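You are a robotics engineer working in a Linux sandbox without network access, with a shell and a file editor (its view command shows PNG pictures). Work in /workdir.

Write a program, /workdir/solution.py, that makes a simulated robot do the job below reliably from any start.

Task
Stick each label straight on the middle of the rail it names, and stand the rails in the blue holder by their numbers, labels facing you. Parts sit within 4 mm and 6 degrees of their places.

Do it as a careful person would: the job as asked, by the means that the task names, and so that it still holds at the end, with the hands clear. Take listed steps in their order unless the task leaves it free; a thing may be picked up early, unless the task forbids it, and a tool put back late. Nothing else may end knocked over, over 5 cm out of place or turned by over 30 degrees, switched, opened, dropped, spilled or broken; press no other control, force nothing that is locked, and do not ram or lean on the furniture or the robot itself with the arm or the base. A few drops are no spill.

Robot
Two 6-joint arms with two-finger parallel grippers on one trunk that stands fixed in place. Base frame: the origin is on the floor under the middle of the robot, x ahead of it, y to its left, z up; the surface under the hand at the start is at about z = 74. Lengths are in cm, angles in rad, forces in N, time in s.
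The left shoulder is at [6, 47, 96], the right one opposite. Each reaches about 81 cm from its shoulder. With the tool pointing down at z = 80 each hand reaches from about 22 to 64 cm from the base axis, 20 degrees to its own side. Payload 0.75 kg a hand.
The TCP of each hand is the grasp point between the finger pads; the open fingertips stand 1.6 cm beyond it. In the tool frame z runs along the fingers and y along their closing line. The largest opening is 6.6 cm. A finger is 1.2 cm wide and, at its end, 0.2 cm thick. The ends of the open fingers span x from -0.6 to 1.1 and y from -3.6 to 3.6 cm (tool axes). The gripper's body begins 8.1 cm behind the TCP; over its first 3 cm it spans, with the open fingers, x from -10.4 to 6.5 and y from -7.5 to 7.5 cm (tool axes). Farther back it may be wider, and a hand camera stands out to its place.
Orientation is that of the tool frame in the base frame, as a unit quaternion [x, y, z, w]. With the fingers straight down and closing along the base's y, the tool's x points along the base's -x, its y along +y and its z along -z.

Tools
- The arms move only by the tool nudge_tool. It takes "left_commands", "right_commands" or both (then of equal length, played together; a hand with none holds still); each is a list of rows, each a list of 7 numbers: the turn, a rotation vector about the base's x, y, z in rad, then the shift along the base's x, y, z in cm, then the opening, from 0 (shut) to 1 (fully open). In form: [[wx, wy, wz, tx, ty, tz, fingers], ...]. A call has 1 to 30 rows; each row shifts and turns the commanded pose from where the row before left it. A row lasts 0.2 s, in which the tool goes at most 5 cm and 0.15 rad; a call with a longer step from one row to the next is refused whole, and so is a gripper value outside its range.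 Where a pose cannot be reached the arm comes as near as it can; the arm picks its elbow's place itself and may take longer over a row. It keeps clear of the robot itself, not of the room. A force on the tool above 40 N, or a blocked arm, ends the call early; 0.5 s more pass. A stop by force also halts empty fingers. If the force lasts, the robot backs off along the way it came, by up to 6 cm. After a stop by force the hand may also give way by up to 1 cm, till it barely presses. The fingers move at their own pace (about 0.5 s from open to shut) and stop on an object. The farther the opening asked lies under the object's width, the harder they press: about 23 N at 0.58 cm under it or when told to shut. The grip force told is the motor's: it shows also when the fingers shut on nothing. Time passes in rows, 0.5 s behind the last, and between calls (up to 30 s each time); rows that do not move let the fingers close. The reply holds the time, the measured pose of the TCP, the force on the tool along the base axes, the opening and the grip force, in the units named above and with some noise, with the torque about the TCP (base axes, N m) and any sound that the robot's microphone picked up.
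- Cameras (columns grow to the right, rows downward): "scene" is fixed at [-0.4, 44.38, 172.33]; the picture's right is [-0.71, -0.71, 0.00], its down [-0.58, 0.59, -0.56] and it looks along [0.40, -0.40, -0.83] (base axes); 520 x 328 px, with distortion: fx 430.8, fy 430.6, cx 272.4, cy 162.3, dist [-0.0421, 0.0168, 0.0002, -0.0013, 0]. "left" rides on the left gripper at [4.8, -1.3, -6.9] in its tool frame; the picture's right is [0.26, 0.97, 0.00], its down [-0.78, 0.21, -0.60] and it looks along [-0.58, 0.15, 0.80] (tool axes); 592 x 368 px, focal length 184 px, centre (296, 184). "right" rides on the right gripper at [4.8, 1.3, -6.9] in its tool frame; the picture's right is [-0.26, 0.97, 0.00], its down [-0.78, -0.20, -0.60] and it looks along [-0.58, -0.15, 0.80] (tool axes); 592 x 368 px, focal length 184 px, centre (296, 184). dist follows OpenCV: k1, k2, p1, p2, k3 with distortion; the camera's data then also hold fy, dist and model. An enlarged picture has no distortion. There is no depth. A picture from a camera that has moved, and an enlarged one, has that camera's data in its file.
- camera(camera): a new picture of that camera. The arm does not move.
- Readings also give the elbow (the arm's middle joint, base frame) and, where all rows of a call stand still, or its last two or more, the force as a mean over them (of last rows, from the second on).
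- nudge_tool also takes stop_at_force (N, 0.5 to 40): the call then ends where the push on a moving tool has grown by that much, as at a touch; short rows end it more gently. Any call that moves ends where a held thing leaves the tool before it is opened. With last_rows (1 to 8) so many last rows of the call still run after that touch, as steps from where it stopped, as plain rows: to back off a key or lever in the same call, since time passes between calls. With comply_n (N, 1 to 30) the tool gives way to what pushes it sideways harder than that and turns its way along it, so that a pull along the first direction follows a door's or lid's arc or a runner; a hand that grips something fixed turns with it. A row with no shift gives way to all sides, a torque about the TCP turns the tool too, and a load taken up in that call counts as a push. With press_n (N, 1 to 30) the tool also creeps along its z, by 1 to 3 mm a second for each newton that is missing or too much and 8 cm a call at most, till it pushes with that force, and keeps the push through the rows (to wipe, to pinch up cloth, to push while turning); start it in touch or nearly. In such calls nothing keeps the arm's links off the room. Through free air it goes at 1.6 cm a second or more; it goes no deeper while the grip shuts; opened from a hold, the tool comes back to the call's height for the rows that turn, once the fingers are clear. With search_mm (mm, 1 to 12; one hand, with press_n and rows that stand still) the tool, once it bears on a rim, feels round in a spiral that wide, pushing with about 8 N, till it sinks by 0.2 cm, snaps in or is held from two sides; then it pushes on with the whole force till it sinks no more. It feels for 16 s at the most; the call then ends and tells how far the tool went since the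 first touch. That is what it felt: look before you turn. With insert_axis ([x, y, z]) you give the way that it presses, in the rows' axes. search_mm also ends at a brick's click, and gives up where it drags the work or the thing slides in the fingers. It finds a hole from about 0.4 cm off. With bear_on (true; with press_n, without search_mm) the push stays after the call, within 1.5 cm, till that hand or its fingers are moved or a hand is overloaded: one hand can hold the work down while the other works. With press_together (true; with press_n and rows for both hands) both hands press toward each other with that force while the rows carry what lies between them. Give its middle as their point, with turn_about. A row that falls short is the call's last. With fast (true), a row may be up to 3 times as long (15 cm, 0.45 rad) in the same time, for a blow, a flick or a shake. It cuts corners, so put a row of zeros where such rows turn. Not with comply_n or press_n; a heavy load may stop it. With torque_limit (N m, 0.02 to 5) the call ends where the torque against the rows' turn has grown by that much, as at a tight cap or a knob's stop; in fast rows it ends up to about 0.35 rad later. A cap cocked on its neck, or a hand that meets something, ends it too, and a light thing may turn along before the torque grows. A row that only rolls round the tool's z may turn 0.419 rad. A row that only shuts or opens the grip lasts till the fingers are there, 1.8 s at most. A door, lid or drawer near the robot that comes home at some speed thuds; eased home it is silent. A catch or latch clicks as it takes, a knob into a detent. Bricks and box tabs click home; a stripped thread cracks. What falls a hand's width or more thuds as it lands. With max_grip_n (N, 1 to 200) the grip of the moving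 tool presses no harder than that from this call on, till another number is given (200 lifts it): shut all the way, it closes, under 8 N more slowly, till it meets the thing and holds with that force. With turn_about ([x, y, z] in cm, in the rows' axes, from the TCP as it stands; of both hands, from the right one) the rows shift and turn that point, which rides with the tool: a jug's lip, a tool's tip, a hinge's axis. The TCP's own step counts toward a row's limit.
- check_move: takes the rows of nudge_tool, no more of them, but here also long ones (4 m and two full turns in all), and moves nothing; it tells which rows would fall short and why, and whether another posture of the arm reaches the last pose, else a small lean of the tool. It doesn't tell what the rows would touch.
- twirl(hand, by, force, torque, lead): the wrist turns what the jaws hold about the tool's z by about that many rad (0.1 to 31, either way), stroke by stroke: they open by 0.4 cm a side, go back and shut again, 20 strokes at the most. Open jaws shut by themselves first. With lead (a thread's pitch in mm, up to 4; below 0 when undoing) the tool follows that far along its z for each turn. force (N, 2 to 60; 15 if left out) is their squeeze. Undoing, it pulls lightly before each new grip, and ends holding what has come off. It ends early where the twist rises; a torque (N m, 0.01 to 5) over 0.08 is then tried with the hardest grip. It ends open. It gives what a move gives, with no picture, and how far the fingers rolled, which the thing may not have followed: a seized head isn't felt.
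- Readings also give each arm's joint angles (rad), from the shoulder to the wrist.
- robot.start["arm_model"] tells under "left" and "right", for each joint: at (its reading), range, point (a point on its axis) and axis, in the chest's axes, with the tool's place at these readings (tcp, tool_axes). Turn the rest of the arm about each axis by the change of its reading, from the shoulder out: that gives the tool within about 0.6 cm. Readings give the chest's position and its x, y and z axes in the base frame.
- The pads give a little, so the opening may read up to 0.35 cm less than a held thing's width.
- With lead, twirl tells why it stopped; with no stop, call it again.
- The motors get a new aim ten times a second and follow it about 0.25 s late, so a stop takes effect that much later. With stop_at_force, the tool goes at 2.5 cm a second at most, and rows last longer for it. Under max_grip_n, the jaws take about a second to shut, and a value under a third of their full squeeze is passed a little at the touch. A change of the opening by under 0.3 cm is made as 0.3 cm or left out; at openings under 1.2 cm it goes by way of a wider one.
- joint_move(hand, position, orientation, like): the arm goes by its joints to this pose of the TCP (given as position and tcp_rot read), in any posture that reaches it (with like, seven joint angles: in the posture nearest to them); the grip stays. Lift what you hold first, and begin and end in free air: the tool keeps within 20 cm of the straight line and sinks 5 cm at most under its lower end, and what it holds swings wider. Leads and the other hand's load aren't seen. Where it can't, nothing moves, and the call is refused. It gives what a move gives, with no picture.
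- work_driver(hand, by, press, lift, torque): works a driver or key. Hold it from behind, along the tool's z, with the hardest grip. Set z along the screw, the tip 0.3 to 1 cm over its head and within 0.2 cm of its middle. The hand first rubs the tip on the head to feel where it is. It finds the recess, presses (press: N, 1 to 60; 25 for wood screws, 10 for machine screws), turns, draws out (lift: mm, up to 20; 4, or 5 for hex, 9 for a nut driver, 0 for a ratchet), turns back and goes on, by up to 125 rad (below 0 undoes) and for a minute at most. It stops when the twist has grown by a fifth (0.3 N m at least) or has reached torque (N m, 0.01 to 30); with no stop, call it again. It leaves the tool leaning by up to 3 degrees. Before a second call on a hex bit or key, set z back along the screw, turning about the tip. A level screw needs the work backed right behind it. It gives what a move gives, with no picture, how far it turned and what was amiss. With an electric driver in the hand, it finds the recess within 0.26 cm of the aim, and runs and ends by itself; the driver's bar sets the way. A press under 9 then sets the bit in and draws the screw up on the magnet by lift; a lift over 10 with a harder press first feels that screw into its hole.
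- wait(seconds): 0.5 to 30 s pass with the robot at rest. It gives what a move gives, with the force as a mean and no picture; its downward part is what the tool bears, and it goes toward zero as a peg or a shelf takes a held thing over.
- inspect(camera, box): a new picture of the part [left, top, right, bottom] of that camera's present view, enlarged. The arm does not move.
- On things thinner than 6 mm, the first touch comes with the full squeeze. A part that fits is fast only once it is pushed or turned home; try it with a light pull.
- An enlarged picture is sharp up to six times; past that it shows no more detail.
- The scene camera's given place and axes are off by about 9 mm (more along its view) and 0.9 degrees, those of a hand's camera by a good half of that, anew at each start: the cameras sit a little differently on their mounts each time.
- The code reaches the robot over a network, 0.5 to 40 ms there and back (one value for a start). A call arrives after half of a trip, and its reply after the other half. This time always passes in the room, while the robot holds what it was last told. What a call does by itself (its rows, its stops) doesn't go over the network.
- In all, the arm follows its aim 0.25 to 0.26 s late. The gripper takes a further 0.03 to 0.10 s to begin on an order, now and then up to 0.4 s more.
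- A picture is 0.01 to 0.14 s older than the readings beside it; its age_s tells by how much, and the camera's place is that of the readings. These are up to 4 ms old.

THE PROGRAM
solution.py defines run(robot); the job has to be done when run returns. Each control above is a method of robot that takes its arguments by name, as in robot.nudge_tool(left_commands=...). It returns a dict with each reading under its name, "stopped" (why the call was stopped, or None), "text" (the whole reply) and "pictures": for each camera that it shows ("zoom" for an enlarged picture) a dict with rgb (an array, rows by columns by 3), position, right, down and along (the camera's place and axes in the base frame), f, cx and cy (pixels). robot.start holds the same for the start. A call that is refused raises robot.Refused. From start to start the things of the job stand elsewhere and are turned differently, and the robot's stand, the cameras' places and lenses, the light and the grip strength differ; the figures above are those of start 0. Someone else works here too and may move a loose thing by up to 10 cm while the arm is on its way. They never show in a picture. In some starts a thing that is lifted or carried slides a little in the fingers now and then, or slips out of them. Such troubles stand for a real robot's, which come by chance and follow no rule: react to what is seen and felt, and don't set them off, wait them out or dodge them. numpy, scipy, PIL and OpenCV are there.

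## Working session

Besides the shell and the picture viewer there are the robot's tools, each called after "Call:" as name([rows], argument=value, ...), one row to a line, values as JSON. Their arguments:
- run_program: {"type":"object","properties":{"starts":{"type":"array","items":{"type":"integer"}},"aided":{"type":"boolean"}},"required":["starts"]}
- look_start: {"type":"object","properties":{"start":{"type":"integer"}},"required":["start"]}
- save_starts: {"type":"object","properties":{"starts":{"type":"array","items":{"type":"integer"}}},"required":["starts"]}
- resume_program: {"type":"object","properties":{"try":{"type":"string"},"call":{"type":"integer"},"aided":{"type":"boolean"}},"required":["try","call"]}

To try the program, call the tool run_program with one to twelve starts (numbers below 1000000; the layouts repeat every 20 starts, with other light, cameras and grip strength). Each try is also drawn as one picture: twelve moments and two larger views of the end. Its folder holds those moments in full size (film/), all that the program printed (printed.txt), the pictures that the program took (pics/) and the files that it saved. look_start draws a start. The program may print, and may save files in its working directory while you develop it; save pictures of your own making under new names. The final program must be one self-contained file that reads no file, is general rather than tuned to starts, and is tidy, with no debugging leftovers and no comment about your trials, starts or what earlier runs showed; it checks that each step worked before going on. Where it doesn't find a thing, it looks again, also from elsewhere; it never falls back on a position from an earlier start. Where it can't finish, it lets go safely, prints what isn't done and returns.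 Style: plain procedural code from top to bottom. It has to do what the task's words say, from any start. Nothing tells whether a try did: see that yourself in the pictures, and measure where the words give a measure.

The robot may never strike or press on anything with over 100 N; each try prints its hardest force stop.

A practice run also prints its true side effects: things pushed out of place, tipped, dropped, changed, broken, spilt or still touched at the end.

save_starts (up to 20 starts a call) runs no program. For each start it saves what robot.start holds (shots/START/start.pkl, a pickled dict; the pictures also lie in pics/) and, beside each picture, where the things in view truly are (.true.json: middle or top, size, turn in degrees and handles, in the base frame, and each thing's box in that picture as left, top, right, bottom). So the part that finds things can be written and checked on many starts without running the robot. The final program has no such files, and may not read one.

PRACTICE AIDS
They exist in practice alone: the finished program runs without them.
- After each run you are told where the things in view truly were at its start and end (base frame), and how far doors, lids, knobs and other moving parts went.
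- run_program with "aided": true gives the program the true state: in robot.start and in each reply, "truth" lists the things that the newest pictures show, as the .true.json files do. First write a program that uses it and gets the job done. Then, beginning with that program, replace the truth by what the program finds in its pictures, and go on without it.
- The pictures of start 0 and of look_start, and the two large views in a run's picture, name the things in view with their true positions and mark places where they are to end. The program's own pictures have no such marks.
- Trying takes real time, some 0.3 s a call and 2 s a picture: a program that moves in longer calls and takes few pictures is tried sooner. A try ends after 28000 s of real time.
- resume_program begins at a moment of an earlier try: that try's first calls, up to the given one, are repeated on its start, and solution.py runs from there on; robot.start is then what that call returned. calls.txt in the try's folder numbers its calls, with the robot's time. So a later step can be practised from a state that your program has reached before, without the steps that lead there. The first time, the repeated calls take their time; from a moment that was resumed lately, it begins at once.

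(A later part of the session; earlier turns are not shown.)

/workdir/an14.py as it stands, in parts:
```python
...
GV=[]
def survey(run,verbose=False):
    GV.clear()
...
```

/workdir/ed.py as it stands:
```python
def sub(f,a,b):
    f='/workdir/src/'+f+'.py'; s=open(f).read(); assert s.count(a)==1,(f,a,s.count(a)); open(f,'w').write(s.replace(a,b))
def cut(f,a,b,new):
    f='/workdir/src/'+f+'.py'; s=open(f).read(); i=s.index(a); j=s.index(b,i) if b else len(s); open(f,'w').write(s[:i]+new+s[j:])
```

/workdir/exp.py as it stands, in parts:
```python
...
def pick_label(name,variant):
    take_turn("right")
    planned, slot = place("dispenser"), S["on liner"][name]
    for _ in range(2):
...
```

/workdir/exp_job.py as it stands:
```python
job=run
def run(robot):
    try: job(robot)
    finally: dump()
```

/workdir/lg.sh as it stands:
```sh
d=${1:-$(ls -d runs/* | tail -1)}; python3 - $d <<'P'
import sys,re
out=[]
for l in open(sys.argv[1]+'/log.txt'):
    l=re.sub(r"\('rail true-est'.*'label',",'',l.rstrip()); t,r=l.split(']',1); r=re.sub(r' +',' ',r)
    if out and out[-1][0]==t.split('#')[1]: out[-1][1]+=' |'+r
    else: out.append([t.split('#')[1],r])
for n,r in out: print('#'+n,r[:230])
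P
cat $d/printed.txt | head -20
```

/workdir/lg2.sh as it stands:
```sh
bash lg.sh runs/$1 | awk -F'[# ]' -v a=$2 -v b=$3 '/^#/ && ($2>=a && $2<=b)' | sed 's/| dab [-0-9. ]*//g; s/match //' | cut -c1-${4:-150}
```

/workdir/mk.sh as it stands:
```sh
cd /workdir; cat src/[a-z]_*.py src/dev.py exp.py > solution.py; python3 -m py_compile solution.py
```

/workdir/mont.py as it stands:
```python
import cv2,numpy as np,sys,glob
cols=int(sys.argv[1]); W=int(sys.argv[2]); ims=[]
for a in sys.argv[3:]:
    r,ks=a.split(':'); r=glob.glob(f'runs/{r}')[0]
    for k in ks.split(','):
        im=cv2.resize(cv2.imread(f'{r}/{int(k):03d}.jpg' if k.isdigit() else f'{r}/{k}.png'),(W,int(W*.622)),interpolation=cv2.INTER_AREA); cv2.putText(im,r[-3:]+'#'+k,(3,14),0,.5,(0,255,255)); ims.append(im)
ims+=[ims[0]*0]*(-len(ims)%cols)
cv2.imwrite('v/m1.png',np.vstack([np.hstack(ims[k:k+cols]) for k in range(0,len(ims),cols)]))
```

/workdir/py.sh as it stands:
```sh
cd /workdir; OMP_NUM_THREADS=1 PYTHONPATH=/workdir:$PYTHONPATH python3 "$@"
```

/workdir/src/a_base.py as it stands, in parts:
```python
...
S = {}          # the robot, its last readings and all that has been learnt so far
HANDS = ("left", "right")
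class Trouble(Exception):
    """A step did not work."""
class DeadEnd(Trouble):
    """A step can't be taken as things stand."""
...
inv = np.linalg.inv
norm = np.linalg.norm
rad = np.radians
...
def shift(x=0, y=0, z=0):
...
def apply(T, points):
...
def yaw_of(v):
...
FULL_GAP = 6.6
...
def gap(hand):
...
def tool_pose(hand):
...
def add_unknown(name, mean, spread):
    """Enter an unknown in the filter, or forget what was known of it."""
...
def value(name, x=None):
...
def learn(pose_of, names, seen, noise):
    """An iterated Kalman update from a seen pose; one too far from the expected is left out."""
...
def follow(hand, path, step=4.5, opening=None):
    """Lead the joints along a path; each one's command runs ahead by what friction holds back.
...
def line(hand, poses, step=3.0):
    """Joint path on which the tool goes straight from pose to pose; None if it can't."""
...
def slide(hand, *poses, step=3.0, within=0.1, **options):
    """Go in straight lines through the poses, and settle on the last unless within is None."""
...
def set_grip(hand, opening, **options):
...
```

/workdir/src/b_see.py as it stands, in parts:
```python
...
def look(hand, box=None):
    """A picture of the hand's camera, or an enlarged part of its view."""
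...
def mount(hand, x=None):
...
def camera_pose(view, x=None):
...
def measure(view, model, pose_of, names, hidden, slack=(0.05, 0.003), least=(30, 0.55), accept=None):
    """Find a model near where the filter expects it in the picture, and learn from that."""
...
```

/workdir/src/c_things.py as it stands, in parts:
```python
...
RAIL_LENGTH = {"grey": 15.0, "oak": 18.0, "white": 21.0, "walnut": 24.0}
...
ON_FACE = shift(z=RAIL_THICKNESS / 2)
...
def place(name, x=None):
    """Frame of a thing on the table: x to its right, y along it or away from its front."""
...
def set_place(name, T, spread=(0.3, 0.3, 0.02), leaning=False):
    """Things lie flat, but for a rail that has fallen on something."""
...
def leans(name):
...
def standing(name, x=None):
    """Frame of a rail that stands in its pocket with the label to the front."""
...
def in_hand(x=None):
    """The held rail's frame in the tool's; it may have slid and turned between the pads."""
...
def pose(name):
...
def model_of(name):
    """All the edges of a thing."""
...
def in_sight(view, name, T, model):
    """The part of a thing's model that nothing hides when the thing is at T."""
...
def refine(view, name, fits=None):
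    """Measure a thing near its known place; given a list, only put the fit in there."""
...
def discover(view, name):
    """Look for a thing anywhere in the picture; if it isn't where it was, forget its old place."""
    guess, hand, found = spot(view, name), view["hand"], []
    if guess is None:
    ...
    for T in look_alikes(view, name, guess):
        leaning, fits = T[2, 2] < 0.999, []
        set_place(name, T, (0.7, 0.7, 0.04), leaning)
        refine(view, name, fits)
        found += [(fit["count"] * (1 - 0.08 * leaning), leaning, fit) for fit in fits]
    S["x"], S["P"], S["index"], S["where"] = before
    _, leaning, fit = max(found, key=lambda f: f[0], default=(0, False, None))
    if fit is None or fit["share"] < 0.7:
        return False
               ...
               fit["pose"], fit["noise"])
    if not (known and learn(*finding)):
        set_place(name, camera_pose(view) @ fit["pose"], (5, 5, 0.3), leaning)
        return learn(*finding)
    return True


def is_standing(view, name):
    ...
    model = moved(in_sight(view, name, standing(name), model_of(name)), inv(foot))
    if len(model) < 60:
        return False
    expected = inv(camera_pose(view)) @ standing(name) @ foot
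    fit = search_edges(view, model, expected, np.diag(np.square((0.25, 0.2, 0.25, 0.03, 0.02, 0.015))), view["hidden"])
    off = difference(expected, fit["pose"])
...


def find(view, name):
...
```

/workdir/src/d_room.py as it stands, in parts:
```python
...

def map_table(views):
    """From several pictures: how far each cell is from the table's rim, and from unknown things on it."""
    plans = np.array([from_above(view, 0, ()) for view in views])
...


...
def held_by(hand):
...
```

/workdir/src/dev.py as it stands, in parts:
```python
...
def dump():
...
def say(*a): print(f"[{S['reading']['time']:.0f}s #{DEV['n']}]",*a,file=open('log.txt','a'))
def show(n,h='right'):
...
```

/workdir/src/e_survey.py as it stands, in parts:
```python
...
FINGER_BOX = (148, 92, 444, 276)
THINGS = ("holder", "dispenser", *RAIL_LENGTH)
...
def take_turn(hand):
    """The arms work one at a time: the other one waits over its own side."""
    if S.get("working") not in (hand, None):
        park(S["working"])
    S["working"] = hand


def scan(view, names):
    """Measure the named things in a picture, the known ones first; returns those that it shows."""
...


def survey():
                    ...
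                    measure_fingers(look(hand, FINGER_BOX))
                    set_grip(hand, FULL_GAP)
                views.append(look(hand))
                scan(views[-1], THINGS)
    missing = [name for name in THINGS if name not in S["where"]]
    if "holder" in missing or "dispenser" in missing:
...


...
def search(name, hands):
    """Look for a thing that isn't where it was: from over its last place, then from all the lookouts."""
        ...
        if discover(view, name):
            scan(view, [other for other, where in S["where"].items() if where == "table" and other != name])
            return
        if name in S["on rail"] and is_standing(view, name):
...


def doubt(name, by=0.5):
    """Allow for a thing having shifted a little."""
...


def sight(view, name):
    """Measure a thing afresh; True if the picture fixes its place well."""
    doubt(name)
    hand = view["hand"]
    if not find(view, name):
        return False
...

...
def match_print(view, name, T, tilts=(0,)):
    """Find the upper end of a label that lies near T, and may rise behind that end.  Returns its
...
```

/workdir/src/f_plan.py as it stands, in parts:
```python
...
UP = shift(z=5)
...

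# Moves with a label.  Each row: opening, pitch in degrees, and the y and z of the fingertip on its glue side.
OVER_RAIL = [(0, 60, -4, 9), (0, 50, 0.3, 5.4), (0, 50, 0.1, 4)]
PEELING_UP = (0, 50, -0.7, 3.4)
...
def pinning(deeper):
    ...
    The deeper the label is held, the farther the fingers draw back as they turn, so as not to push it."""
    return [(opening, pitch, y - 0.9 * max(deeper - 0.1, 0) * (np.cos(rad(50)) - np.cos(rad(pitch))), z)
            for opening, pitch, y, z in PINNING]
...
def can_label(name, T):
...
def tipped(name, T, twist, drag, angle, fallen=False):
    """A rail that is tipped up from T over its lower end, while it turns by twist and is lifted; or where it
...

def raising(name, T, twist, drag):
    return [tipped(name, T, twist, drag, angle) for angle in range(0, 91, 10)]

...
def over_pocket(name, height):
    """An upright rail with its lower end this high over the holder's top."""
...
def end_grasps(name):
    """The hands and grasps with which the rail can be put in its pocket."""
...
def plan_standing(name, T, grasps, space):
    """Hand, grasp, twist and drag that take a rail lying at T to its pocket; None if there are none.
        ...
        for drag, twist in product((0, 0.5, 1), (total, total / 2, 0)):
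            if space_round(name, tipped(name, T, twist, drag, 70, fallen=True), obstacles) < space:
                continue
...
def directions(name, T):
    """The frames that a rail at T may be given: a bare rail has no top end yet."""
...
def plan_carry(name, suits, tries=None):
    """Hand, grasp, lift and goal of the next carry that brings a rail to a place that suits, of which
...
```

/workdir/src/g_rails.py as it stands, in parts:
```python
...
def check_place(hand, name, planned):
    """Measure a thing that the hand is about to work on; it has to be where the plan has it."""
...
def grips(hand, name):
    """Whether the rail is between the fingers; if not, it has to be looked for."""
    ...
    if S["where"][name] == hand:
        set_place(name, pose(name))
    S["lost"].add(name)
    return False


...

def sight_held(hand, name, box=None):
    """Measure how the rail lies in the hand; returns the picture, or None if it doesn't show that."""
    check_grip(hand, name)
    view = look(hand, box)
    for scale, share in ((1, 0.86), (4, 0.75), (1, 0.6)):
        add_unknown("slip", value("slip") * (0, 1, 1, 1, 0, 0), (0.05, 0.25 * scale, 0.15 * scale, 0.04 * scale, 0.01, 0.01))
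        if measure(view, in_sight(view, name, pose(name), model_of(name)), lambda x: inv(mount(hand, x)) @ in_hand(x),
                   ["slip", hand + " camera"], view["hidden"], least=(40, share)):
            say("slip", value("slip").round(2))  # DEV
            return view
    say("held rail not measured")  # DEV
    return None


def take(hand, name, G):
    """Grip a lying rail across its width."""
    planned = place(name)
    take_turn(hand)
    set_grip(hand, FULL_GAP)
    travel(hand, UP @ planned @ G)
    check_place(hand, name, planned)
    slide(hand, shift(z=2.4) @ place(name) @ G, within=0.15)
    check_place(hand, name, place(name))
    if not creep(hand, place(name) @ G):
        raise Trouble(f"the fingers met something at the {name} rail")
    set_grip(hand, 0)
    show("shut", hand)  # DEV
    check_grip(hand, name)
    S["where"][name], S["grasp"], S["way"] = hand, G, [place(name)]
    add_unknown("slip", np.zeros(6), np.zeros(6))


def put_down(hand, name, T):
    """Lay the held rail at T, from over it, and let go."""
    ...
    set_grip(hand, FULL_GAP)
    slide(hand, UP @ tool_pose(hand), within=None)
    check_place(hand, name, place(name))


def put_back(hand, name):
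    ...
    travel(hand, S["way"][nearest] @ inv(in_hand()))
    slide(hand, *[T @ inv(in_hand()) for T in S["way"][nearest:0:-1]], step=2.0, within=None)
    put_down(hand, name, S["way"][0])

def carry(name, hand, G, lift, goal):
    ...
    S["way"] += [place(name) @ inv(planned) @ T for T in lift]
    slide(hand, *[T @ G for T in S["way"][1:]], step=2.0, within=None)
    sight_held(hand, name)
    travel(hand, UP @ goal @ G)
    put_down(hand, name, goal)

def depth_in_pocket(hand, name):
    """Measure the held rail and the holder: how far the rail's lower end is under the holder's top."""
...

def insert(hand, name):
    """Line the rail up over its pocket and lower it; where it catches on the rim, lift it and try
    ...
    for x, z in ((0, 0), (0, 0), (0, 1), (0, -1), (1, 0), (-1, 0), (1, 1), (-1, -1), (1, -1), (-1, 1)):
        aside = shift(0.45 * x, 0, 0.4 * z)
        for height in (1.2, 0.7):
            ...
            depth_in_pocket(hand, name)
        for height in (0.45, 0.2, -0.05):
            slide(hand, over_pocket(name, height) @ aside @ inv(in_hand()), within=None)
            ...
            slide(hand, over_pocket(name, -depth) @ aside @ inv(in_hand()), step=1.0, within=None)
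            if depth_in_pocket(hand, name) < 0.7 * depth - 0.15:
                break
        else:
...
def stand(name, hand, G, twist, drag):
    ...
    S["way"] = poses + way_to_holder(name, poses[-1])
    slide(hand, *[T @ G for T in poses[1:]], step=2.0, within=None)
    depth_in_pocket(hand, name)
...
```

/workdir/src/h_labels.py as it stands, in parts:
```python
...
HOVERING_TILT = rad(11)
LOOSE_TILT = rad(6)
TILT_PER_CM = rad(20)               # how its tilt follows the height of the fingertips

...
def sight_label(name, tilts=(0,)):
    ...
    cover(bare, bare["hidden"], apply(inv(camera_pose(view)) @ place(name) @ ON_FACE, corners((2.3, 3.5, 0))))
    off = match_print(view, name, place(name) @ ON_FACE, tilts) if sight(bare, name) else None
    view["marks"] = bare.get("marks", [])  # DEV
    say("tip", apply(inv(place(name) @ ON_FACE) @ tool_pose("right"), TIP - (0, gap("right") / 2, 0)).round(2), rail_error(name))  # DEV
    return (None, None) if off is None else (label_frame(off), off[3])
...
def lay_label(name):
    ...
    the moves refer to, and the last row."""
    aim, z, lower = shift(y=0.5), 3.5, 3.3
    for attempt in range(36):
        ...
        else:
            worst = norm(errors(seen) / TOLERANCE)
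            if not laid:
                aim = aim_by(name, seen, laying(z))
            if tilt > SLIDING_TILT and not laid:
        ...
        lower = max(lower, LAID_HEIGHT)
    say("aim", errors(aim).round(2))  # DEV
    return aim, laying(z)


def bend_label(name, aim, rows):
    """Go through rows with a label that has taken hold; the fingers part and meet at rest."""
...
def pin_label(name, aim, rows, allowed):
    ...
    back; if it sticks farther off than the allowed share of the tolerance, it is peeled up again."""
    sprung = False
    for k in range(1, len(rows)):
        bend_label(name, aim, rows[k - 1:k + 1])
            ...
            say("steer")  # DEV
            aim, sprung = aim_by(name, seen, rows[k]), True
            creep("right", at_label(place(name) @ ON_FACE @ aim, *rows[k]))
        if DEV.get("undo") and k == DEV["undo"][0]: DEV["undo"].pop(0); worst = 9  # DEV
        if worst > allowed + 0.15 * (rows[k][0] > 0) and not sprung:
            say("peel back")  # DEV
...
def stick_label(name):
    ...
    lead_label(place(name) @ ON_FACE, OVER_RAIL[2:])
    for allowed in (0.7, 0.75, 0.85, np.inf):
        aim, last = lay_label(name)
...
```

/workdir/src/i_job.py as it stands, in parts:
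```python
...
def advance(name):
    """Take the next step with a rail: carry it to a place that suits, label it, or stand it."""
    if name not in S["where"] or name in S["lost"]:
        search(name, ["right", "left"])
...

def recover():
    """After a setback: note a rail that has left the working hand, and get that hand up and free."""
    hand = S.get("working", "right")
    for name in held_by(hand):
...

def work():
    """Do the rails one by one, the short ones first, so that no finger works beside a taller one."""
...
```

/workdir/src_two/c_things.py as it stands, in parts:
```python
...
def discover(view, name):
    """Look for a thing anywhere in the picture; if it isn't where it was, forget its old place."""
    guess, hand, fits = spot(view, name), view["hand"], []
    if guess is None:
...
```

```bash
cd /workdir && cat > e1.py <<'E'
from ed import *
sub('c_things','''        found += [(fit["count"] * (1 - 0.08 * leaning), leaning, fit) for fit in fits]
    S["x"], S["P"], S["index"], S["where"] = before
    _, leaning, fit = max(found, key=lambda f: f[0], default=(0, False, None))
''','''    S["x"], S["P"], S["index"], S["where"] = before
    fit = max(fits, key=lambda f: f["count"], default=None)
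''')
sub('c_things','''        leaning, fits = T[2, 2] < 0.999, []
        set_place(name, T, (0.7, 0.7, 0.04), leaning)
''','''        set_place(name, T, (0.7, 0.7, 0.04), leaning=T[2, 2] < 0.999)
''')
sub('c_things','guess, hand, found = spot','guess, hand, fits = spot')
sub('c_things','''    if not (known and learn(*finding)):
        set_place(name, camera_pose(view) @ fit["pose"], (5, 5, 0.3), leaning)
        return learn(*finding)
    return True
''','''    if known and learn(*finding):
        return True
    T = camera_pose(view) @ fit["pose"]
    set_place(name, T, (5, 5, 0.3), leaning=name in S["fallen"] and T[2, 3] > guess[2, 3] + 0.35)
    learn(*finding)
    return True
''')
sub('c_things','''    if len(model) < 60:
        return False
    expected = inv(camera_pose(view)) @ standing(name) @ foot
''','''    eye = apply(inv(standing(name)), camera_pose(view)[:3, 3])
    if len(model) < 60 or norm(eye) > 35 or eye[2] < 0.2 * norm(eye):
        return False
    expected = inv(camera_pose(view)) @ standing(name) @ foot
''')
# survey
sub('e_survey','S.get("working")','S["working"]')
cut('e_survey','def scan(','def survey','')
sub('e_survey','''                views.append(look(hand))
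                scan(views[-1], THINGS)
''','''                views.append(look(hand))
                views[-1]["shows"] = [name for name in THINGS if discover(views[-1], name)]
''')
sub('e_survey','''    map_table(views)
''','''    for view, name in product(views, list(S["where"])):       # by now, parts of things can be told apart too
        if name not in view["shows"]:
            refine(view, name)
    map_table(views)
''')
sub('e_survey','''            scan(view, [other for other, where in S["where"].items() if where == "table" and other != name])
''','''            for other in [other for other, where in S["where"].items() if where == "table" and other != name]:
                find(view, other)
''')
# rails
sub('g_rails','''        set_place(name, pose(name))
    S["lost"].add(name)
''','''        set_place(name, pose(name))
        S["fallen"].add(name)
    S["lost"].add(name)
''')
cut('g_rails','def sight_held(','def take(','''def sight_held(hand, name, box=None):
    """Measure how the rail lies in the hand; returns the picture, or None if it doesn't show that."""
    for part in (box, None):
        check_grip(hand, name)
        view = look(hand, part)
        for scale, share in ((1, 0.86), (4, 0.75), (1, 0.6)):
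            add_unknown("slip", value("slip") * (0, 1, 1, 1, 0, 0),
                        (0.05, 0.25 * scale, 0.15 * scale, 0.04 * scale, 0.01, 0.01))
            if measure(view, in_sight(view, name, pose(name), model_of(name)),
                       lambda x: inv(mount(hand, x)) @ in_hand(x), ["slip", hand + " camera"], view["hidden"],
                       least=(40, share)):
                say("slip", value("slip").round(2))  # DEV
                return view
        say("held rail not measured")  # DEV
        set_grip(hand, 0)
    check_grip(hand, name)
    return None


def check_held(hand, name, box=None):
    view = sight_held(hand, name, box)
    if view is None:
        raise Trouble(f"can't see how the {name} rail lies in the hand")
    return view


def haul(hand, name, poses):
    """Take the held rail through poses."""
    if not slide(hand, *[T @ inv(in_hand()) for T in poses], step=2.0, within=None):
        raise Trouble(f"the {hand} arm was stopped with the {name} rail")


''')
sub('g_rails','''    slide(hand, UP @ tool_pose(hand), within=None)
    check_place(hand, name, place(name))
''','''    S["fallen"].discard(name)
    slide(hand, UP @ tool_pose(hand), within=None)
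    check_place(hand, name, place(name))
''')
sub('g_rails','''    slide(hand, *[T @ inv(in_hand()) for T in S["way"][nearest:0:-1]], step=2.0, within=None)
''','''    haul(hand, name, S["way"][nearest:0:-1])
''')
sub('g_rails','''    slide(hand, *[T @ G for T in S["way"][1:]], step=2.0, within=None)
    sight_held(hand, name)
''','''    haul(hand, name, S["way"][1:])
    check_held(hand, name)
''')
cut('g_rails','def depth_in_pocket(','def insert(','''def sight_over_holder(hand, name):
    """Measure the held rail and the holder; False if the holder doesn't show."""
    view = check_held(hand, name, FINGER_BOX)
    seen = refine(mask_held(view, name), "holder") or refine(mask_held(look(hand), name), "holder")
    say("end", apply(inv(over_pocket(name, 0) @ shift(y=-RAIL_LENGTH[name] / 2)) @ pose(name), (0, -RAIL_LENGTH[name] / 2, 0)).round(2), S["reading"][hand + "_ft_force"])  # DEV
    return seen


''')
cut('g_rails','''        aside = shift(0.45 * x''','''        for height in (0.45''','''        aside, seen = shift(0.45 * x, 0, 0.4 * z), False
        for height in (1.2, 0.7):
            slide(hand, over_pocket(name, height) @ aside @ inv(in_hand()), step=1.0, within=0.12 * height)
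            seen |= sight_over_holder(hand, name)
        if not seen:
            S["lost"].add("holder")
            raise Trouble(f"the holder is not under the {name} rail")
''')
sub('g_rails','''            if depth_in_pocket(hand, name) < 0.7 * depth - 0.15:
''','''            sight_over_holder(hand, name)
            if over_pocket(name, 0)[2, 3] - pose(name)[2, 3] < 0.7 * depth - 0.15:
''')
cut('g_rails','''    slide(hand, *[T @ G for T in poses[1:]], step=2.0''','''    insert(hand, name)''','''    haul(hand, name, S["way"][1:CLEAR_OF_TABLE + 1])
    check_held(hand, name, FINGER_BOX)
    haul(hand, name, S["way"][CLEAR_OF_TABLE + 1:])
    sight_over_holder(hand, name)
''')
sub('f_plan','''def raising(name, T, twist, drag):
    return [tipped(name, T, twist, drag, angle) for angle in range(0, 91, 10)]''','''def raising(name, T, twist, drag):
    return [tipped(name, T, twist, drag, angle) for angle in TIPPING]''')
sub('f_plan','tipped(name, T, twist, drag, 70, fallen=True)','tipped(name, T, twist, drag, TIPPING[CLEAR_OF_TABLE], fallen=True)')
sub('f_plan','''
# Moves with a label.''','''TIPPING = range(0, 91, 10)      # degrees by which a rail is raised
CLEAR_OF_TABLE = 7              # at this one it hangs free, still leaning back so that it can't fall on its label

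# Moves with a label.''')
# job
cut('i_job','''    if name not in S["where"] or name in S["lost"]:''','def recover','''    if S["where"].get(name) in HANDS:
        return put_back(S["where"][name], name)
    for thing in (name, "holder"):
        if thing not in S["where"] or thing in S["lost"]:
            search(thing, ["right", "left"])
            return S["lost"].discard(thing)
    grasps = end_grasps(name)

    def stands_freely(T):
        return plan_standing(name, T, grasps, 0.3)

    def stands(T):
        return plan_standing(name, T, grasps, -np.inf)

    def labels(T):
        return can_label(name, T)

    def suits_both(T):
        return labels(T) and stands_freely(T)

    needs = [(stands_freely, None), (stands, None)] if name in S["on rail"] else [(suits_both, 800), (labels, None)]
    for suits, tries in needs:
        T = next((T for T in directions(name, place(name)) if not leans(name) and suits(T)), None)
        if T is None:
            if plan := plan_carry(name, suits, tries):
                say("carry", name, plan[0], plan[3][:2, 3].round(0))  # DEV
                return carry(name, *plan)
        elif name in S["on rail"]:
            say("raise", name, suits(T)[0], np.round(suits(T)[2:], 1))  # DEV
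            return stand(name, *suits(T))
        else:
            value(name)[2] = yaw_of(T[:2, 0])
            if S["label in hand"] != name:
                pick_label(name)
            stick_label(name)
            return press_label(name)
    raise DeadEnd(f"no way to handle the {name} rail where it lies")


''')
cut('i_job','''    hand = S.get("working", "right")''','def work','''    hand = S["working"]
    for name in held_by(hand):
        set_grip(hand, 0)
        if grips(hand, name):
            return
    empty = not (hand == "right" and S["label in hand"])
    if empty and gap(hand) > 1:
        set_grip(hand, min(gap(hand) + 1, FULL_GAP))
    path = line(hand, [tool_pose(hand), shift(z=3) @ tool_pose(hand)])
    if path:
        follow(hand, path)
    if empty:
        set_grip(hand, FULL_GAP)


''')
sub('i_job','S.get("working")','S["working"]')
sub('i_job','''            set_grip(hand, FULL_GAP)
            recover()''','''            set_grip(hand, FULL_GAP)
            grips(hand, held_by(hand)[0])
            recover()''')
# labels
sub('h_labels','LOOSE_TILT = rad(6)\n','CREEP = 0.1                         # by which pinning draws a laid label back\n')
sub('h_labels','''    off = match_print(view, name, place(name) @ ON_FACE, tilts) if sight(bare, name) else None
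''','''    sight(bare, name)
    off = match_print(view, name, place(name) @ ON_FACE, tilts)
''')
sub('h_labels','''    take_turn("right")
    planned, slot =''','''    if name not in S["on liner"]:
        raise DeadEnd(f"the {name} label is lost")
    take_turn("right")
    planned, slot =''')
sub('h_labels','aim, z, lower = shift(y=0.5), 3.5, 3.3','aim, z, lower, sighted = shift(y=0.5), 3.5, 3.3, False')
sub('h_labels','''        else:
            worst = norm(errors(seen) / TOLERANCE)
''','''        else:
            seen, sighted = shift(y=-CREEP) @ seen, True
            worst = norm(errors(seen) / TOLERANCE)
''')
sub('h_labels','''    say("aim", errors(aim).round(2))  # DEV
''','''    say("aim", errors(aim).round(2))  # DEV
    if not sighted:
        S["label in hand"] = None
        raise DeadEnd(f"the {name} label is not in the fingers")
''')
sub('f_plan','max(deeper - 0.1, 0)','max(deeper - 0.2, 0)')
sub('h_labels','    sprung = False\n','')
sub('h_labels','aim, sprung = aim_by(name, seen, rows[k]), True','aim = aim_by(name, seen, rows[k])')
sub('h_labels','''        if DEV.get("undo") and k == DEV["undo"][0]: DEV["undo"].pop(0); worst = 9  # DEV
''','')
sub('h_labels','if worst > allowed + 0.15 * (rows[k][0] > 0) and not sprung:','if worst > allowed + 0.1 * (rows[k][0] > 0):')
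sub('h_labels','(0.7, 0.75, 0.85, np.inf)','(0.65, 0.7, 0.75, 0.85, np.inf)')
E
bash py.sh e1.py; cp exp_job.py exp.py; bash mk.sh; cat an31.py | head -30
```

```text
from off import *
import json
from multiprocessing import Pool
def replay(V,upto):
    S.update({"x": np.zeros(0), "P": np.zeros((0, 0)),"on liner": {k: label_slot(k) for k in range(4)},'index':{},'where':{},'on rail':{}})
    add_unknown("table", [74.0], [0.15])
    for hand in HANDS:
        S["table tones"][hand] = np.array([4.7, 0.1, 0.1])
        add_unknown(hand, np.zeros(8), [0.008, 0.012, 0.012, 0.03, 0.025, 0.05, 0.004, 0.006])
        add_unknown(hand + " camera", np.zeros(6), [0.3, 0.3, 0.7, 0.008, 0.008, 0.008])
    for k in sorted(V)[:upto]:
        v=V[k]
        if v['f']>200: measure_fingers(v)
        else: scan(v,THINGS)
def one(run):
    V=load(run); replay(V,18); n=int(run.split('start')[1])%20
    T={t['name']:t for c in ('scene','left','right') for t in json.load(open(f'shots/{n}/pics/000_{c}.true.json'))['things']}
    out=[]
    for name in THINGS:
        t=T.get(name+' rail') or next((t for k,t in T.items() if name in k),None)
        if name not in S['where']: out.append(name+' MISSING')
        elif t:
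            c=(place(name)@shape(name)[0][0])[:2,3]; out.append(f"{norm(c-t['centre'][:2]):.1f}")
    return run+' '+' '.join(out)
if __name__=='__main__':
    cv2.setNumThreads(0)
    with Pool() as p:
        for s in p.imap(one,[d.split('/')[1] for a in sys.argv[1:] for d in sorted(glob.glob(f'runs/{a}*/views.pkl'))]): print(s,flush=True)
```

Call:
run_program(starts=[120,121,126,127,129,131], aided=true)

```text
start 120: the program crashed; ended at 109 s after 58 calls; force stops 0; side effects: none; picture: runs/073_start120/film.png
truly, at the start (base frame, cm): walnut rail middle [40.4, 14.3, 74.9], turned -93.0 degrees; walnut rail label middle [30.7, -40.0, 81.6], turned -115.0 degrees; white rail middle [49.1, 38.4, 74.9], turned -83.0 degrees; white rail label middle [35.8, -29.1, 81.6], turned -115.0 degrees; oak rail middle [37.3, 25.0, 74.9], turned -81.0 degrees; oak rail label middle [28.2, -45.4, 81.6], turned -115.0 degrees; grey rail middle [33.8, -11.0, 74.9], turned -5.0 degrees; grey rail label middle [33.3, -34.6, 81.6], turned -115.0 degrees; labelling leaflet middle [67.5, -6.6, 87.3], turned -85.0 degrees; part label dispenser middle [35.8, -39.0, 77.7], turned -115.0 degrees; ribbon box middle [75.0, 34.0, 76.5], turned -100.0 degrees
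truly, at the end (base frame, cm): walnut rail middle [40.4, 14.3, 74.9], turned -93.0 degrees; walnut rail label middle [30.7, -40.0, 81.6], turned -115.0 degrees; white rail middle [49.1, 38.4, 74.9], turned -83.0 degrees; white rail label middle [35.8, -29.1, 81.6], turned -115.0 degrees; oak rail middle [37.3, 25.0, 74.9], turned -81.0 degrees; oak rail label middle [28.2, -45.4, 81.6], turned -115.0 degrees; grey rail middle [33.8, -11.0, 74.9], turned -5.0 degrees; grey rail label middle [33.3, -34.6, 81.6], turned -115.0 degrees; part label dispenser middle [35.8, -39.0, 77.7], turned -115.0 degrees; labelling leaflet middle [67.5, -6.6, 87.3], turned -85.0 degrees
Traceback (most recent call last):
  File "solution.py", line 1917, in run
    try: job(robot)
         ~~~^^^^^^^
  File "solution.py", line 1829, in run
    step()
    ~~~~^^
  File "solution.py", line 1805, in work
    advance(name)
    ~~~~~~~^^^^^^
  File "solution.py", line 1765, in advance
    return carry(name, *plan)
  File "solution.py", line 1473, in carry
    take(hand, name, G)
    ~~~~^^^^^^^^^^^^^^^
  File "solution.py", line 1437, in take
    check_place(hand, name, planned)
    ~~~~~~~~~~~^^^^^^^^^^^^^^^^^^^^^
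  File "solution.py", line 1365, in check_place
    seen = sight(look(hand), name)
  File "solution.py", line 1054, in sight
    doubt(name)
    ~~~~~^^^^^^
  File "solution.py", line 1049, in doubt
    S["P"][i, i] += np.diag(np.square((by, by, by / 12)))
ValueError: operands could not be broadcast together with shapes (6,6) (3,3) (6,6)

start 121: the program crashed; ended at 113 s after 60 calls; force stops 0; side effects: none; picture: runs/073_start121/film.png
truly, at the start (base frame, cm): walnut rail middle [38.5, -2.7, 74.9], turned -75.0 degrees; walnut rail label middle [25.1, -53.8, 81.6], turned -116.0 degrees; white rail middle [42.3, 23.5, 74.9], turned 79.0 degrees; white rail label middle [30.2, -43.0, 81.6], turned -116.0 degrees; oak rail middle [32.8, 8.7, 74.9], turned -95.0 degrees; oak rail label middle [22.5, -59.2, 81.6], turned -116.0 degrees; grey rail middle [26.2, -26.7, 74.9], turned -3.0 degrees; grey rail label middle [27.6, -48.4, 81.6], turned -116.0 degrees; labelling leaflet middle [67.6, -30.3, 87.3], turned -98.0 degrees; part label dispenser middle [30.1, -52.9, 77.7], turned -116.0 degrees
truly, at the end (base frame, cm): walnut rail middle [38.5, -2.7, 74.9], turned -75.0 degrees; walnut rail label middle [25.1, -53.8, 81.6], turned -116.0 degrees; white rail middle [42.3, 23.5, 74.9], turned 79.0 degrees; white rail label middle [30.2, -43.0, 81.6], turned -116.0 degrees; oak rail middle [32.8, 8.7, 74.9], turned -95.0 degrees; oak rail label middle [22.5, -59.2, 81.6], turned -116.0 degrees; grey rail middle [26.2, -26.7, 74.9], turned -3.0 degrees; grey rail label middle [27.6, -48.4, 81.6], turned -116.0 degrees; part label dispenser middle [30.1, -52.9, 77.7], turned -116.0 degrees; labelling leaflet middle [67.6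, -30.3, 87.3], turned -98.0 degrees
Traceback (most recent call last):
  File "solution.py", line 1917, in run
    try: job(robot)
         ~~~^^^^^^^
  File "solution.py", line 1829, in run
    step()
    ~~~~^^
  File "solution.py", line 1805, in work
    advance(name)
    ~~~~~~~^^^^^^
  File "solution.py", line 1765, in advance
    return carry(name, *plan)
  File "solution.py", line 1473, in carry
    take(hand, name, G)
    ~~~~^^^^^^^^^^^^^^^
  File "solution.py", line 1437, in take
    check_place(hand, name, planned)
    ~~~~~~~~~~~^^^^^^^^^^^^^^^^^^^^^
  File "solution.py", line 1365, in check_place
    seen = sight(look(hand), name)
  File "solution.py", line 1054, in sight
    doubt(name)
    ~~~~~^^^^^^
  File "solution.py", line 1049, in doubt
    S["P"][i, i] += np.diag(np.square((by, by, by / 12)))
ValueError: operands could not be broadcast together with shapes (6,6) (3,3) (6,6)

start 126: the program crashed; ended at 120 s after 62 calls; force stops 0; side effects: none; picture: runs/073_start126/film.png
truly, at the start (base frame, cm): walnut rail middle [36.2, 4.8, 74.9], turned -90.0 degrees; walnut rail label middle [29.6, -52.8, 81.6], turned -85.0 degrees; white rail middle [36.4, 28.5, 74.9], turned -61.0 degrees; white rail label middle [28.5, -40.8, 81.6], turned -85.0 degrees; oak rail middle [37.9, 14.4, 74.9], turned -82.0 degrees; oak rail label middle [30.2, -58.8, 81.6], turned -85.0 degrees; grey rail middle [29.2, -8.7, 74.9], turned -91.0 degrees; grey rail label middle [29.1, -46.8, 81.6], turned -85.0 degrees; labelling leaflet middle [64.7, -21.1, 87.3], turned -89.0 degrees; ribbon box middle [75.0, 24.0, 76.5], turned -100.0 degrees
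truly, at the end (base frame, cm): walnut rail middle [36.2, 4.8, 74.9], turned -90.0 degrees; walnut rail label middle [29.6, -52.8, 81.6], turned -85.0 degrees; white rail middle [36.4, 28.5, 74.9], turned -61.0 degrees; white rail label middle [28.5, -40.8, 81.6], turned -85.0 degrees; oak rail middle [37.9, 14.4, 74.9], turned -82.0 degrees; oak rail label middle [30.2, -58.8, 81.6], turned -85.0 degrees; grey rail middle [29.2, -8.7, 74.9], turned -91.0 degrees; grey rail label middle [29.1, -46.8, 81.6], turned -85.0 degrees; labelling leaflet middle [64.7, -21.1, 87.3], turned -89.0 degrees; part label dispenser middle [33.5, -49.4, 77.7], turned -85.0 degrees
Traceback (most recent call last):
  File "solution.py", line 1917, in run
    try: job(robot)
         ~~~^^^^^^^
  File "solution.py", line 1829, in run
    step()
    ~~~~^^
  File "solution.py", line 1805, in work
    advance(name)
    ~~~~~~~^^^^^^
  File "solution.py", line 1765, in advance
    return carry(name, *plan)
  File "solution.py", line 1473, in carry
    take(hand, name, G)
    ~~~~^^^^^^^^^^^^^^^
  File "solution.py", line 1437, in take
    check_place(hand, name, planned)
    ~~~~~~~~~~~^^^^^^^^^^^^^^^^^^^^^
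  File "solution.py", line 1365, in check_place
    seen = sight(look(hand), name)
  File "solution.py", line 1054, in sight
    doubt(name)
    ~~~~~^^^^^^
  File "solution.py", line 1049, in doubt
    S["P"][i, i] += np.diag(np.square((by, by, by / 12)))
ValueError: operands could not be broadcast together with shapes (6,6) (3,3) (6,6)

start 127: the program crashed; ended at 118 s after 59 calls; force stops 0; side effects: none; picture: runs/073_start127/film.png
truly, at the start (base frame, cm): walnut rail middle [42.7, -1.4, 74.9], turned -82.0 degrees; walnut rail label middle [47.3, -62.8, 81.6], turned -87.0 degrees; white rail middle [39.6, 23.9, 74.9], turned 5.0 degrees; white rail label middle [46.7, -50.8, 81.6], turned -87.0 degrees; oak rail middle [43.0, 7.5, 74.9], turned -90.0 degrees; oak rail label middle [47.6, -68.8, 81.6], turned -87.0 degrees; grey rail middle [32.5, -22.0, 74.9], turned 27.0 degrees; grey rail label middle [47.0, -56.8, 81.6], turned -87.0 degrees; labelling leaflet middle [76.0, -23.7, 87.3], turned -75.0 degrees
truly, at the end (base frame, cm): walnut rail middle [42.7, -1.4, 74.9], turned -82.0 degrees; walnut rail label middle [47.3, -62.8, 81.6], turned -87.0 degrees; white rail middle [39.6, 23.9, 74.9], turned 5.0 degrees; white rail label middle [46.7, -50.8, 81.6], turned -87.0 degrees; oak rail middle [43.0, 7.5, 74.9], turned -90.0 degrees; oak rail label middle [47.6, -68.8, 81.6], turned -87.0 degrees; grey rail middle [32.5, -22.0, 74.9], turned 27.0 degrees; grey rail label middle [47.0, -56.8, 81.6], turned -87.0 degrees; part label dispenser middle [51.3, -59.6, 77.7], turned -87.0 degrees; labelling leaflet middle [76.0, -23.7, 87.3], turned -75.0 degrees
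Traceback (most recent call last):
  File "solution.py", line 1917, in run
    try: job(robot)
         ~~~^^^^^^^
  File "solution.py", line 1829, in run
    step()
    ~~~~^^
  File "solution.py", line 1805, in work
    advance(name)
    ~~~~~~~^^^^^^
  File "solution.py", line 1765, in advance
    return carry(name, *plan)
  File "solution.py", line 1473, in carry
    take(hand, name, G)
    ~~~~^^^^^^^^^^^^^^^
  File "solution.py", line 1437, in take
    check_place(hand, name, planned)
    ~~~~~~~~~~~^^^^^^^^^^^^^^^^^^^^^
  File "solution.py", line 1365, in check_place
    seen = sight(look(hand), name)
  File "solution.py", line 1054, in sight
    doubt(name)
    ~~~~~^^^^^^
  File "solution.py", line 1049, in doubt
    S["P"][i, i] += np.diag(np.square((by, by, by / 12)))
ValueError: operands could not be broadcast together with shapes (6,6) (3,3) (6,6)

start 129: the program crashed; ended at 112 s after 59 calls; force stops 0; side effects: none; picture: runs/073_start129/film.png
truly, at the start (base frame, cm): walnut rail middle [35.6, -5.7, 74.9], turned -87.0 degrees; walnut rail label middle [26.9, -59.0, 81.6], turned -107.0 degrees; white rail middle [47.4, 16.5, 74.9], turned 110.0 degrees; white rail label middle [30.4, -47.5, 81.6], turned -107.0 degrees; oak rail middle [31.7, 4.2, 74.9], turned -79.0 degrees; oak rail label middle [25.1, -64.7, 81.6], turned -107.0 degrees; grey rail middle [27.6, -31.6, 74.9], turned -37.0 degrees; grey rail label middle [28.6, -53.3, 81.6], turned -107.0 degrees; labelling leaflet middle [69.0, -22.5, 87.3], turned -94.0 degrees; part label dispenser middle [31.7, -57.3, 77.7], turned -107.0 degrees
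truly, at the end (base frame, cm): walnut rail middle [35.6, -5.7, 74.9], turned -87.0 degrees; walnut rail label middle [26.9, -59.0, 81.6], turned -107.0 degrees; white rail middle [47.4, 16.5, 74.9], turned 110.0 degrees; white rail label middle [30.4, -47.5, 81.6], turned -107.0 degrees; oak rail middle [31.7, 4.2, 74.9], turned -79.0 degrees; oak rail label middle [25.1, -64.7, 81.6], turned -107.0 degrees; grey rail middle [27.6, -31.6, 74.9], turned -37.0 degrees; grey rail label middle [28.6, -53.3, 81.6], turned -107.0 degrees; part label dispenser middle [31.7, -57.3, 77.7], turned -107.0 degrees; labelling leaflet middle [69.0, -22.5, 87.3], turned -94.0 degrees
Traceback (most recent call last):
  File "solution.py", line 1917, in run
    try: job(robot)
         ~~~^^^^^^^
  File "solution.py", line 1829, in run
    step()
    ~~~~^^
  File "solution.py", line 1805, in work
    advance(name)
    ~~~~~~~^^^^^^
  File "solution.py", line 1765, in advance
    return carry(name, *plan)
  File "solution.py", line 1473, in carry
    take(hand, name, G)
    ~~~~^^^^^^^^^^^^^^^
  File "solution.py", line 1437, in take
    check_place(hand, name, planned)
    ~~~~~~~~~~~^^^^^^^^^^^^^^^^^^^^^
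  File "solution.py", line 1365, in check_place
    seen = sight(look(hand), name)
  File "solution.py", line 1054, in sight
    doubt(name)
    ~~~~~^^^^^^
  File "solution.py", line 1049, in doubt
    S["P"][i, i] += np.diag(np.square((by, by, by / 12)))
ValueError: operands could not be broadcast together with shapes (6,6) (3,3) (6,6)

start 131: the program crashed; ended at 113 s after 59 calls; force stops 0; side effects: none; picture: runs/073_start131/film.png
truly, at the start (base frame, cm): walnut rail middle [32.2, -9.0, 74.9], turned -81.0 degrees; walnut rail label middle [31.0, -59.3, 81.6], turned -56.0 degrees; white rail middle [43.7, 18.5, 74.9], turned -44.0 degrees; white rail label middle [24.3, -49.3, 81.6], turned -56.0 degrees; oak rail middle [34.2, 1.4, 74.9], turned -100.0 degrees; oak rail label middle [34.3, -64.3, 81.6], turned -56.0 degrees; grey rail middle [27.2, -31.7, 74.9], turned -27.0 degrees; grey rail label middle [27.7, -54.3, 81.6], turned -56.0 degrees; labelling leaflet middle [69.2, -27.3, 87.3], turned -87.0 degrees; part label dispenser middle [32.8, -54.5, 77.7], turned -56.0 degrees
truly, at the end (base frame, cm): walnut rail middle [32.2, -9.0, 74.9], turned -81.0 degrees; walnut rail label middle [31.0, -59.3, 81.6], turned -56.0 degrees; white rail middle [43.7, 18.5, 74.9], turned -44.0 degrees; white rail label middle [24.3, -49.3, 81.6], turned -56.0 degrees; oak rail middle [34.2, 1.4, 74.9], turned -100.0 degrees; oak rail label middle [34.3, -64.3, 81.6], turned -56.0 degrees; grey rail middle [27.2, -31.7, 74.9], turned -27.0 degrees; grey rail label middle [27.7, -54.3, 81.6], turned -56.0 degrees; part label dispenser middle [32.8, -54.5, 77.7], turned -56.0 degrees; labelling leaflet middle [69.2, -27.3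, 87.3], turned -87.0 degrees
Traceback (most recent call last):
  File "solution.py", line 1917, in run
    try: job(robot)
         ~~~^^^^^^^
  File "solution.py", line 1829, in run
    step()
    ~~~~^^
  File "solution.py", line 1805, in work
    advance(name)
    ~~~~~~~^^^^^^
  File "solution.py", line 1765, in advance
    return carry(name, *plan)
  File "solution.py", line 1473, in carry
    take(hand, name, G)
    ~~~~^^^^^^^^^^^^^^^
  File "solution.py", line 1437, in take
    check_place(hand, name, planned)
    ~~~~~~~~~~~^^^^^^^^^^^^^^^^^^^^^
  File "solution.py", line 1365, in check_place
    seen = sight(look(hand), name)
  File "solution.py", line 1054, in sight
    doubt(name)
    ~~~~~^^^^^^
  File "solution.py", line 1049, in doubt
    S["P"][i, i] += np.diag(np.square((by, by, by / 12)))
ValueError: operands could not be broadcast together with shapes (6,6) (3,3) (6,6)
```

```bash
cd /workdir && cat > e1.py <<'E'
from ed import *
cut('e_survey','def doubt(','def sight(','')
sub('e_survey','''    """Measure a thing afresh; True if the picture fixes its place well."""
    doubt(name)
    hand = view["hand"]
''','''    """Measure a thing afresh, which may have shifted a little; True if the picture fixes its place well."""
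    hand, i = view["hand"], S["index"][name]
    S["P"][i, i] += np.diag(np.square((0.5, 0.5, 0.04, *np.multiply((0.2, 0.02, 0.02), leans(name)))))
''')
E
bash py.sh e1.py; cat > exp_job.py <<'E'
job=run
def run(robot):
    try: job(robot)
    except Exception:
        import traceback; t=traceback.format_exc(); open('crash.txt','w').write(t); say('SETBACK CRASH',t.strip().split('\n')[-1]); dump(); raise SystemError('crash') from None
    dump()
E
cp exp_job.py exp.py; bash mk.sh
```

```text
(no output)
```

Call:
run_program(starts=[126], aided=true)

```text
start 126: the program ran to its end; ended at 1233 s after 1107 calls; force stops 1, the hardest at 40 N; side effects: none; picture: runs/074_start126/film.png
truly, at the start (base frame, cm): walnut rail middle [36.2, 4.8, 74.9], turned -90.0 degrees; walnut rail label middle [29.6, -52.8, 81.6], turned -85.0 degrees; white rail middle [36.4, 28.5, 74.9], turned -61.0 degrees; white rail label middle [28.5, -40.8, 81.6], turned -85.0 degrees; oak rail middle [37.9, 14.4, 74.9], turned -82.0 degrees; oak rail label middle [30.2, -58.8, 81.6], turned -85.0 degrees; grey rail middle [29.2, -8.7, 74.9], turned -91.0 degrees; grey rail label middle [29.1, -46.8, 81.6], turned -85.0 degrees; labelling leaflet middle [64.7, -21.1, 87.3], turned -89.0 degrees; ribbon box middle [75.0, 24.0, 76.5], turned -100.0 degrees
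truly, at the end (base frame, cm): walnut rail middle [42.0, -7.2, 86.8], turned -90.0 degrees; walnut rail label middle [41.0, -7.1, 86.6], turned -90.0 degrees; white rail middle [42.0, -14.5, 85.3], turned 90.0 degrees; white rail label middle [41.1, -14.4, 85.3], turned -90.0 degrees; oak rail middle [42.0, -21.7, 83.8], turned -90.0 degrees; oak rail label middle [41.1, -21.6, 83.9], turned -90.0 degrees; grey rail middle [27.9, -15.2, 74.9], turned 180.0 degrees; grey rail label middle [32.0, -46.1, 81.6], turned -82.0 degrees; part label dispenser middle [33.5, -49.4, 77.7], turned -85.0 degrees
Not done: the grey rail has no label.
Not done: the grey rail is not in the holder.
```

```bash
cd /workdir && cat > sm4.py <<'E'
import sys,re,glob
full='-f' in sys.argv
for pat in sys.argv[1:]:
  for d in sorted(glob.glob(f'runs/{pat}*')):
    try: L=open(d+'/log.txt').read().split('\n')
    except: continue
    stage=None; out=[d[5:8]+'_'+d[14:], 'ND%d'%open(d+'/printed.txt').read().count('Not done')]; pins=[]
    for l in L:
        if not l.startswith('['): continue
        t,r=l.split(']',1); r=r.strip(); k=t.split('#')[1]; v=[float(x) for x in re.findall(r'-?\d+\.?\d*',r)]
        if r.startswith('pick'): out+=['\n  #'+k,r[5:8]+r[-2:]]; stage='pick'; n=0
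        if r.startswith('carry'): out.append('c'+r.split()[2][0].upper())
        if r.startswith('raise'): out.append('*'+r.split()[2][0]+'%g'%v[-1])
        if r.startswith('trace') and '|' in r and int(r.split(',')[-1])>15: out.append('loose')
        if r.startswith('depth'): out.append(f'd{v[0]:.1f}')
        if r.startswith('match'):
            m=v; n+=1
            if stage=='go': pins.append(f'{100*m[1]:.0f}'+('?' if m[4]<.75 else ''))
        if r.startswith('steer'): pins.append('steer')
        if r.startswith('peel'): out+=(pins if stage=='go' else [])+['peel']; stage='lay'; n=1
        if r.startswith('aim'): stage='go'; out.append(f'a{v[1]:.1f}'); pins=[f'|{100*m[1]:.0f}']; pin=True
        if r.startswith('dab') and stage=='go' and pin: pins.append('F'); pin=False
        if r.startswith('LABEL'): out+=(pins if full or max(map(abs,v))>.27 or 'steer' in pins else [])+['=>%g,%g,%g'%tuple(v)]; stage=None
        if r.startswith('SETBACK'):
            s='<'+r[8:].replace('the ','')[:40]+'>'
            if s!=out[-1]: out+=['#'+k,s]
        if r.startswith('held rail not'): out.append('unmeasured')
    print(*out)
E
python3 sm4.py 074
```

```text
074_126 ND2 cR #22 <grey is not where it was> cR 
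  #27 gre70 d1.2 #30 <grey label stayed on dispenser> 
  #30 gre70 d-2.7 #33 <grey label stayed on dispenser> #33 <no way to handle oak rail where it lies> #33 <no way to handle white rail where it lie> cR 
  #38 wal65 d0.2 a-0.3 #48 <fingers met something at label> a0.4 =>-0,-0.11,0 cR *l0.5 #86 <can't get at grey label> cL cR 
  #96 oak65 d0.6 peel a0.1 =>-0.13,0.14,0 cR *r0 cL cR #145 <right arm was stopped on its way> cR #150 <right arm was stopped on its way> cR 
  #156 whi70 d0.5 peel peel a-0.0 =>-0.05,0.06,0.01 cR *r0 #206 <can't get at grey label>
```

```bash
cd /workdir && bash lg2.sh 074_start126 27 33 230; bash lg2.sh 074_start126 41 50 130 | grep -v "tip\|check"; grep trace runs/074_start126/log.txt | tail -3; bash py.sh mont.py 3 520 074*126:30,33,m2
```

```text
#27  check grey [0.09 0.05 0. ] True | short {70: 0} | short {70: 0} | pick grey 70
#28  check dispenser [ 0.07 -0.02 -0. ] True
#29  check dispenser [ 0.01 0.03 -0. ] True | trace 25,-83|0,0,0 62,47|2,12,0 102,91|4,16,0 148,115|6,19,0 187,144|9,20,0 248,182|10,19,0
#30  depth 1.24 [-0.35 1.37] | grey [ 0.01 -0.01] [-0.3 0. ] 0.96 | SETBACK the grey label stayed on the dispenser | reading stopped in row 1 (right hand): the held thing left the tool; the commanded pose is now the measured one
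#31  check dispenser [-0.05 -0.03 -0. ] True
#32  check dispenser [ 0.03 0.02 -0. ] True | trace 7,-114|0,0,0 50,16|1,10,0 88,85|3,15,0 127,110|5,18,0 156,145|7,19,0 211,172|10,20,0
#33  depth -2.7 [0.06 0.53] | grey [-0.6 1.6] [9.9 0. ] 0.34 | match grey [-0.63 0.37] [2.8 0. ] 0.97 | SETBACK the grey label stayed on the dispenser | reading stopped in row 4 (right hand): the held thing left the tool; the co
#41  depth 0.24 [-0.21 -0.21] | walnut [1.07 1.56] [2.6 0. ] 0.25 | match walnut [ 1.16 -0.37] [6.9 0. ] 0.32 | match walnut [0.3 
[288s #40] trace 3,-79|0,0,0 39,20|1,8,0 94,76|3,15,0 124,107|5,17,0 155,127|7,19,0 189,147|13,18,0
[646s #98] trace 10,-80|0,0,0 50,32|1,10,0 79,90|2,14,0 136,106|5,17,0 161,115|6,19,0 202,134|11,20,5
[1016s #158] trace 3,-89|0,0,0 18,12|1,6,0 69,72|3,14,0 120,96|5,17,0 147,113|7,19,0 191,130|11,20,3
```

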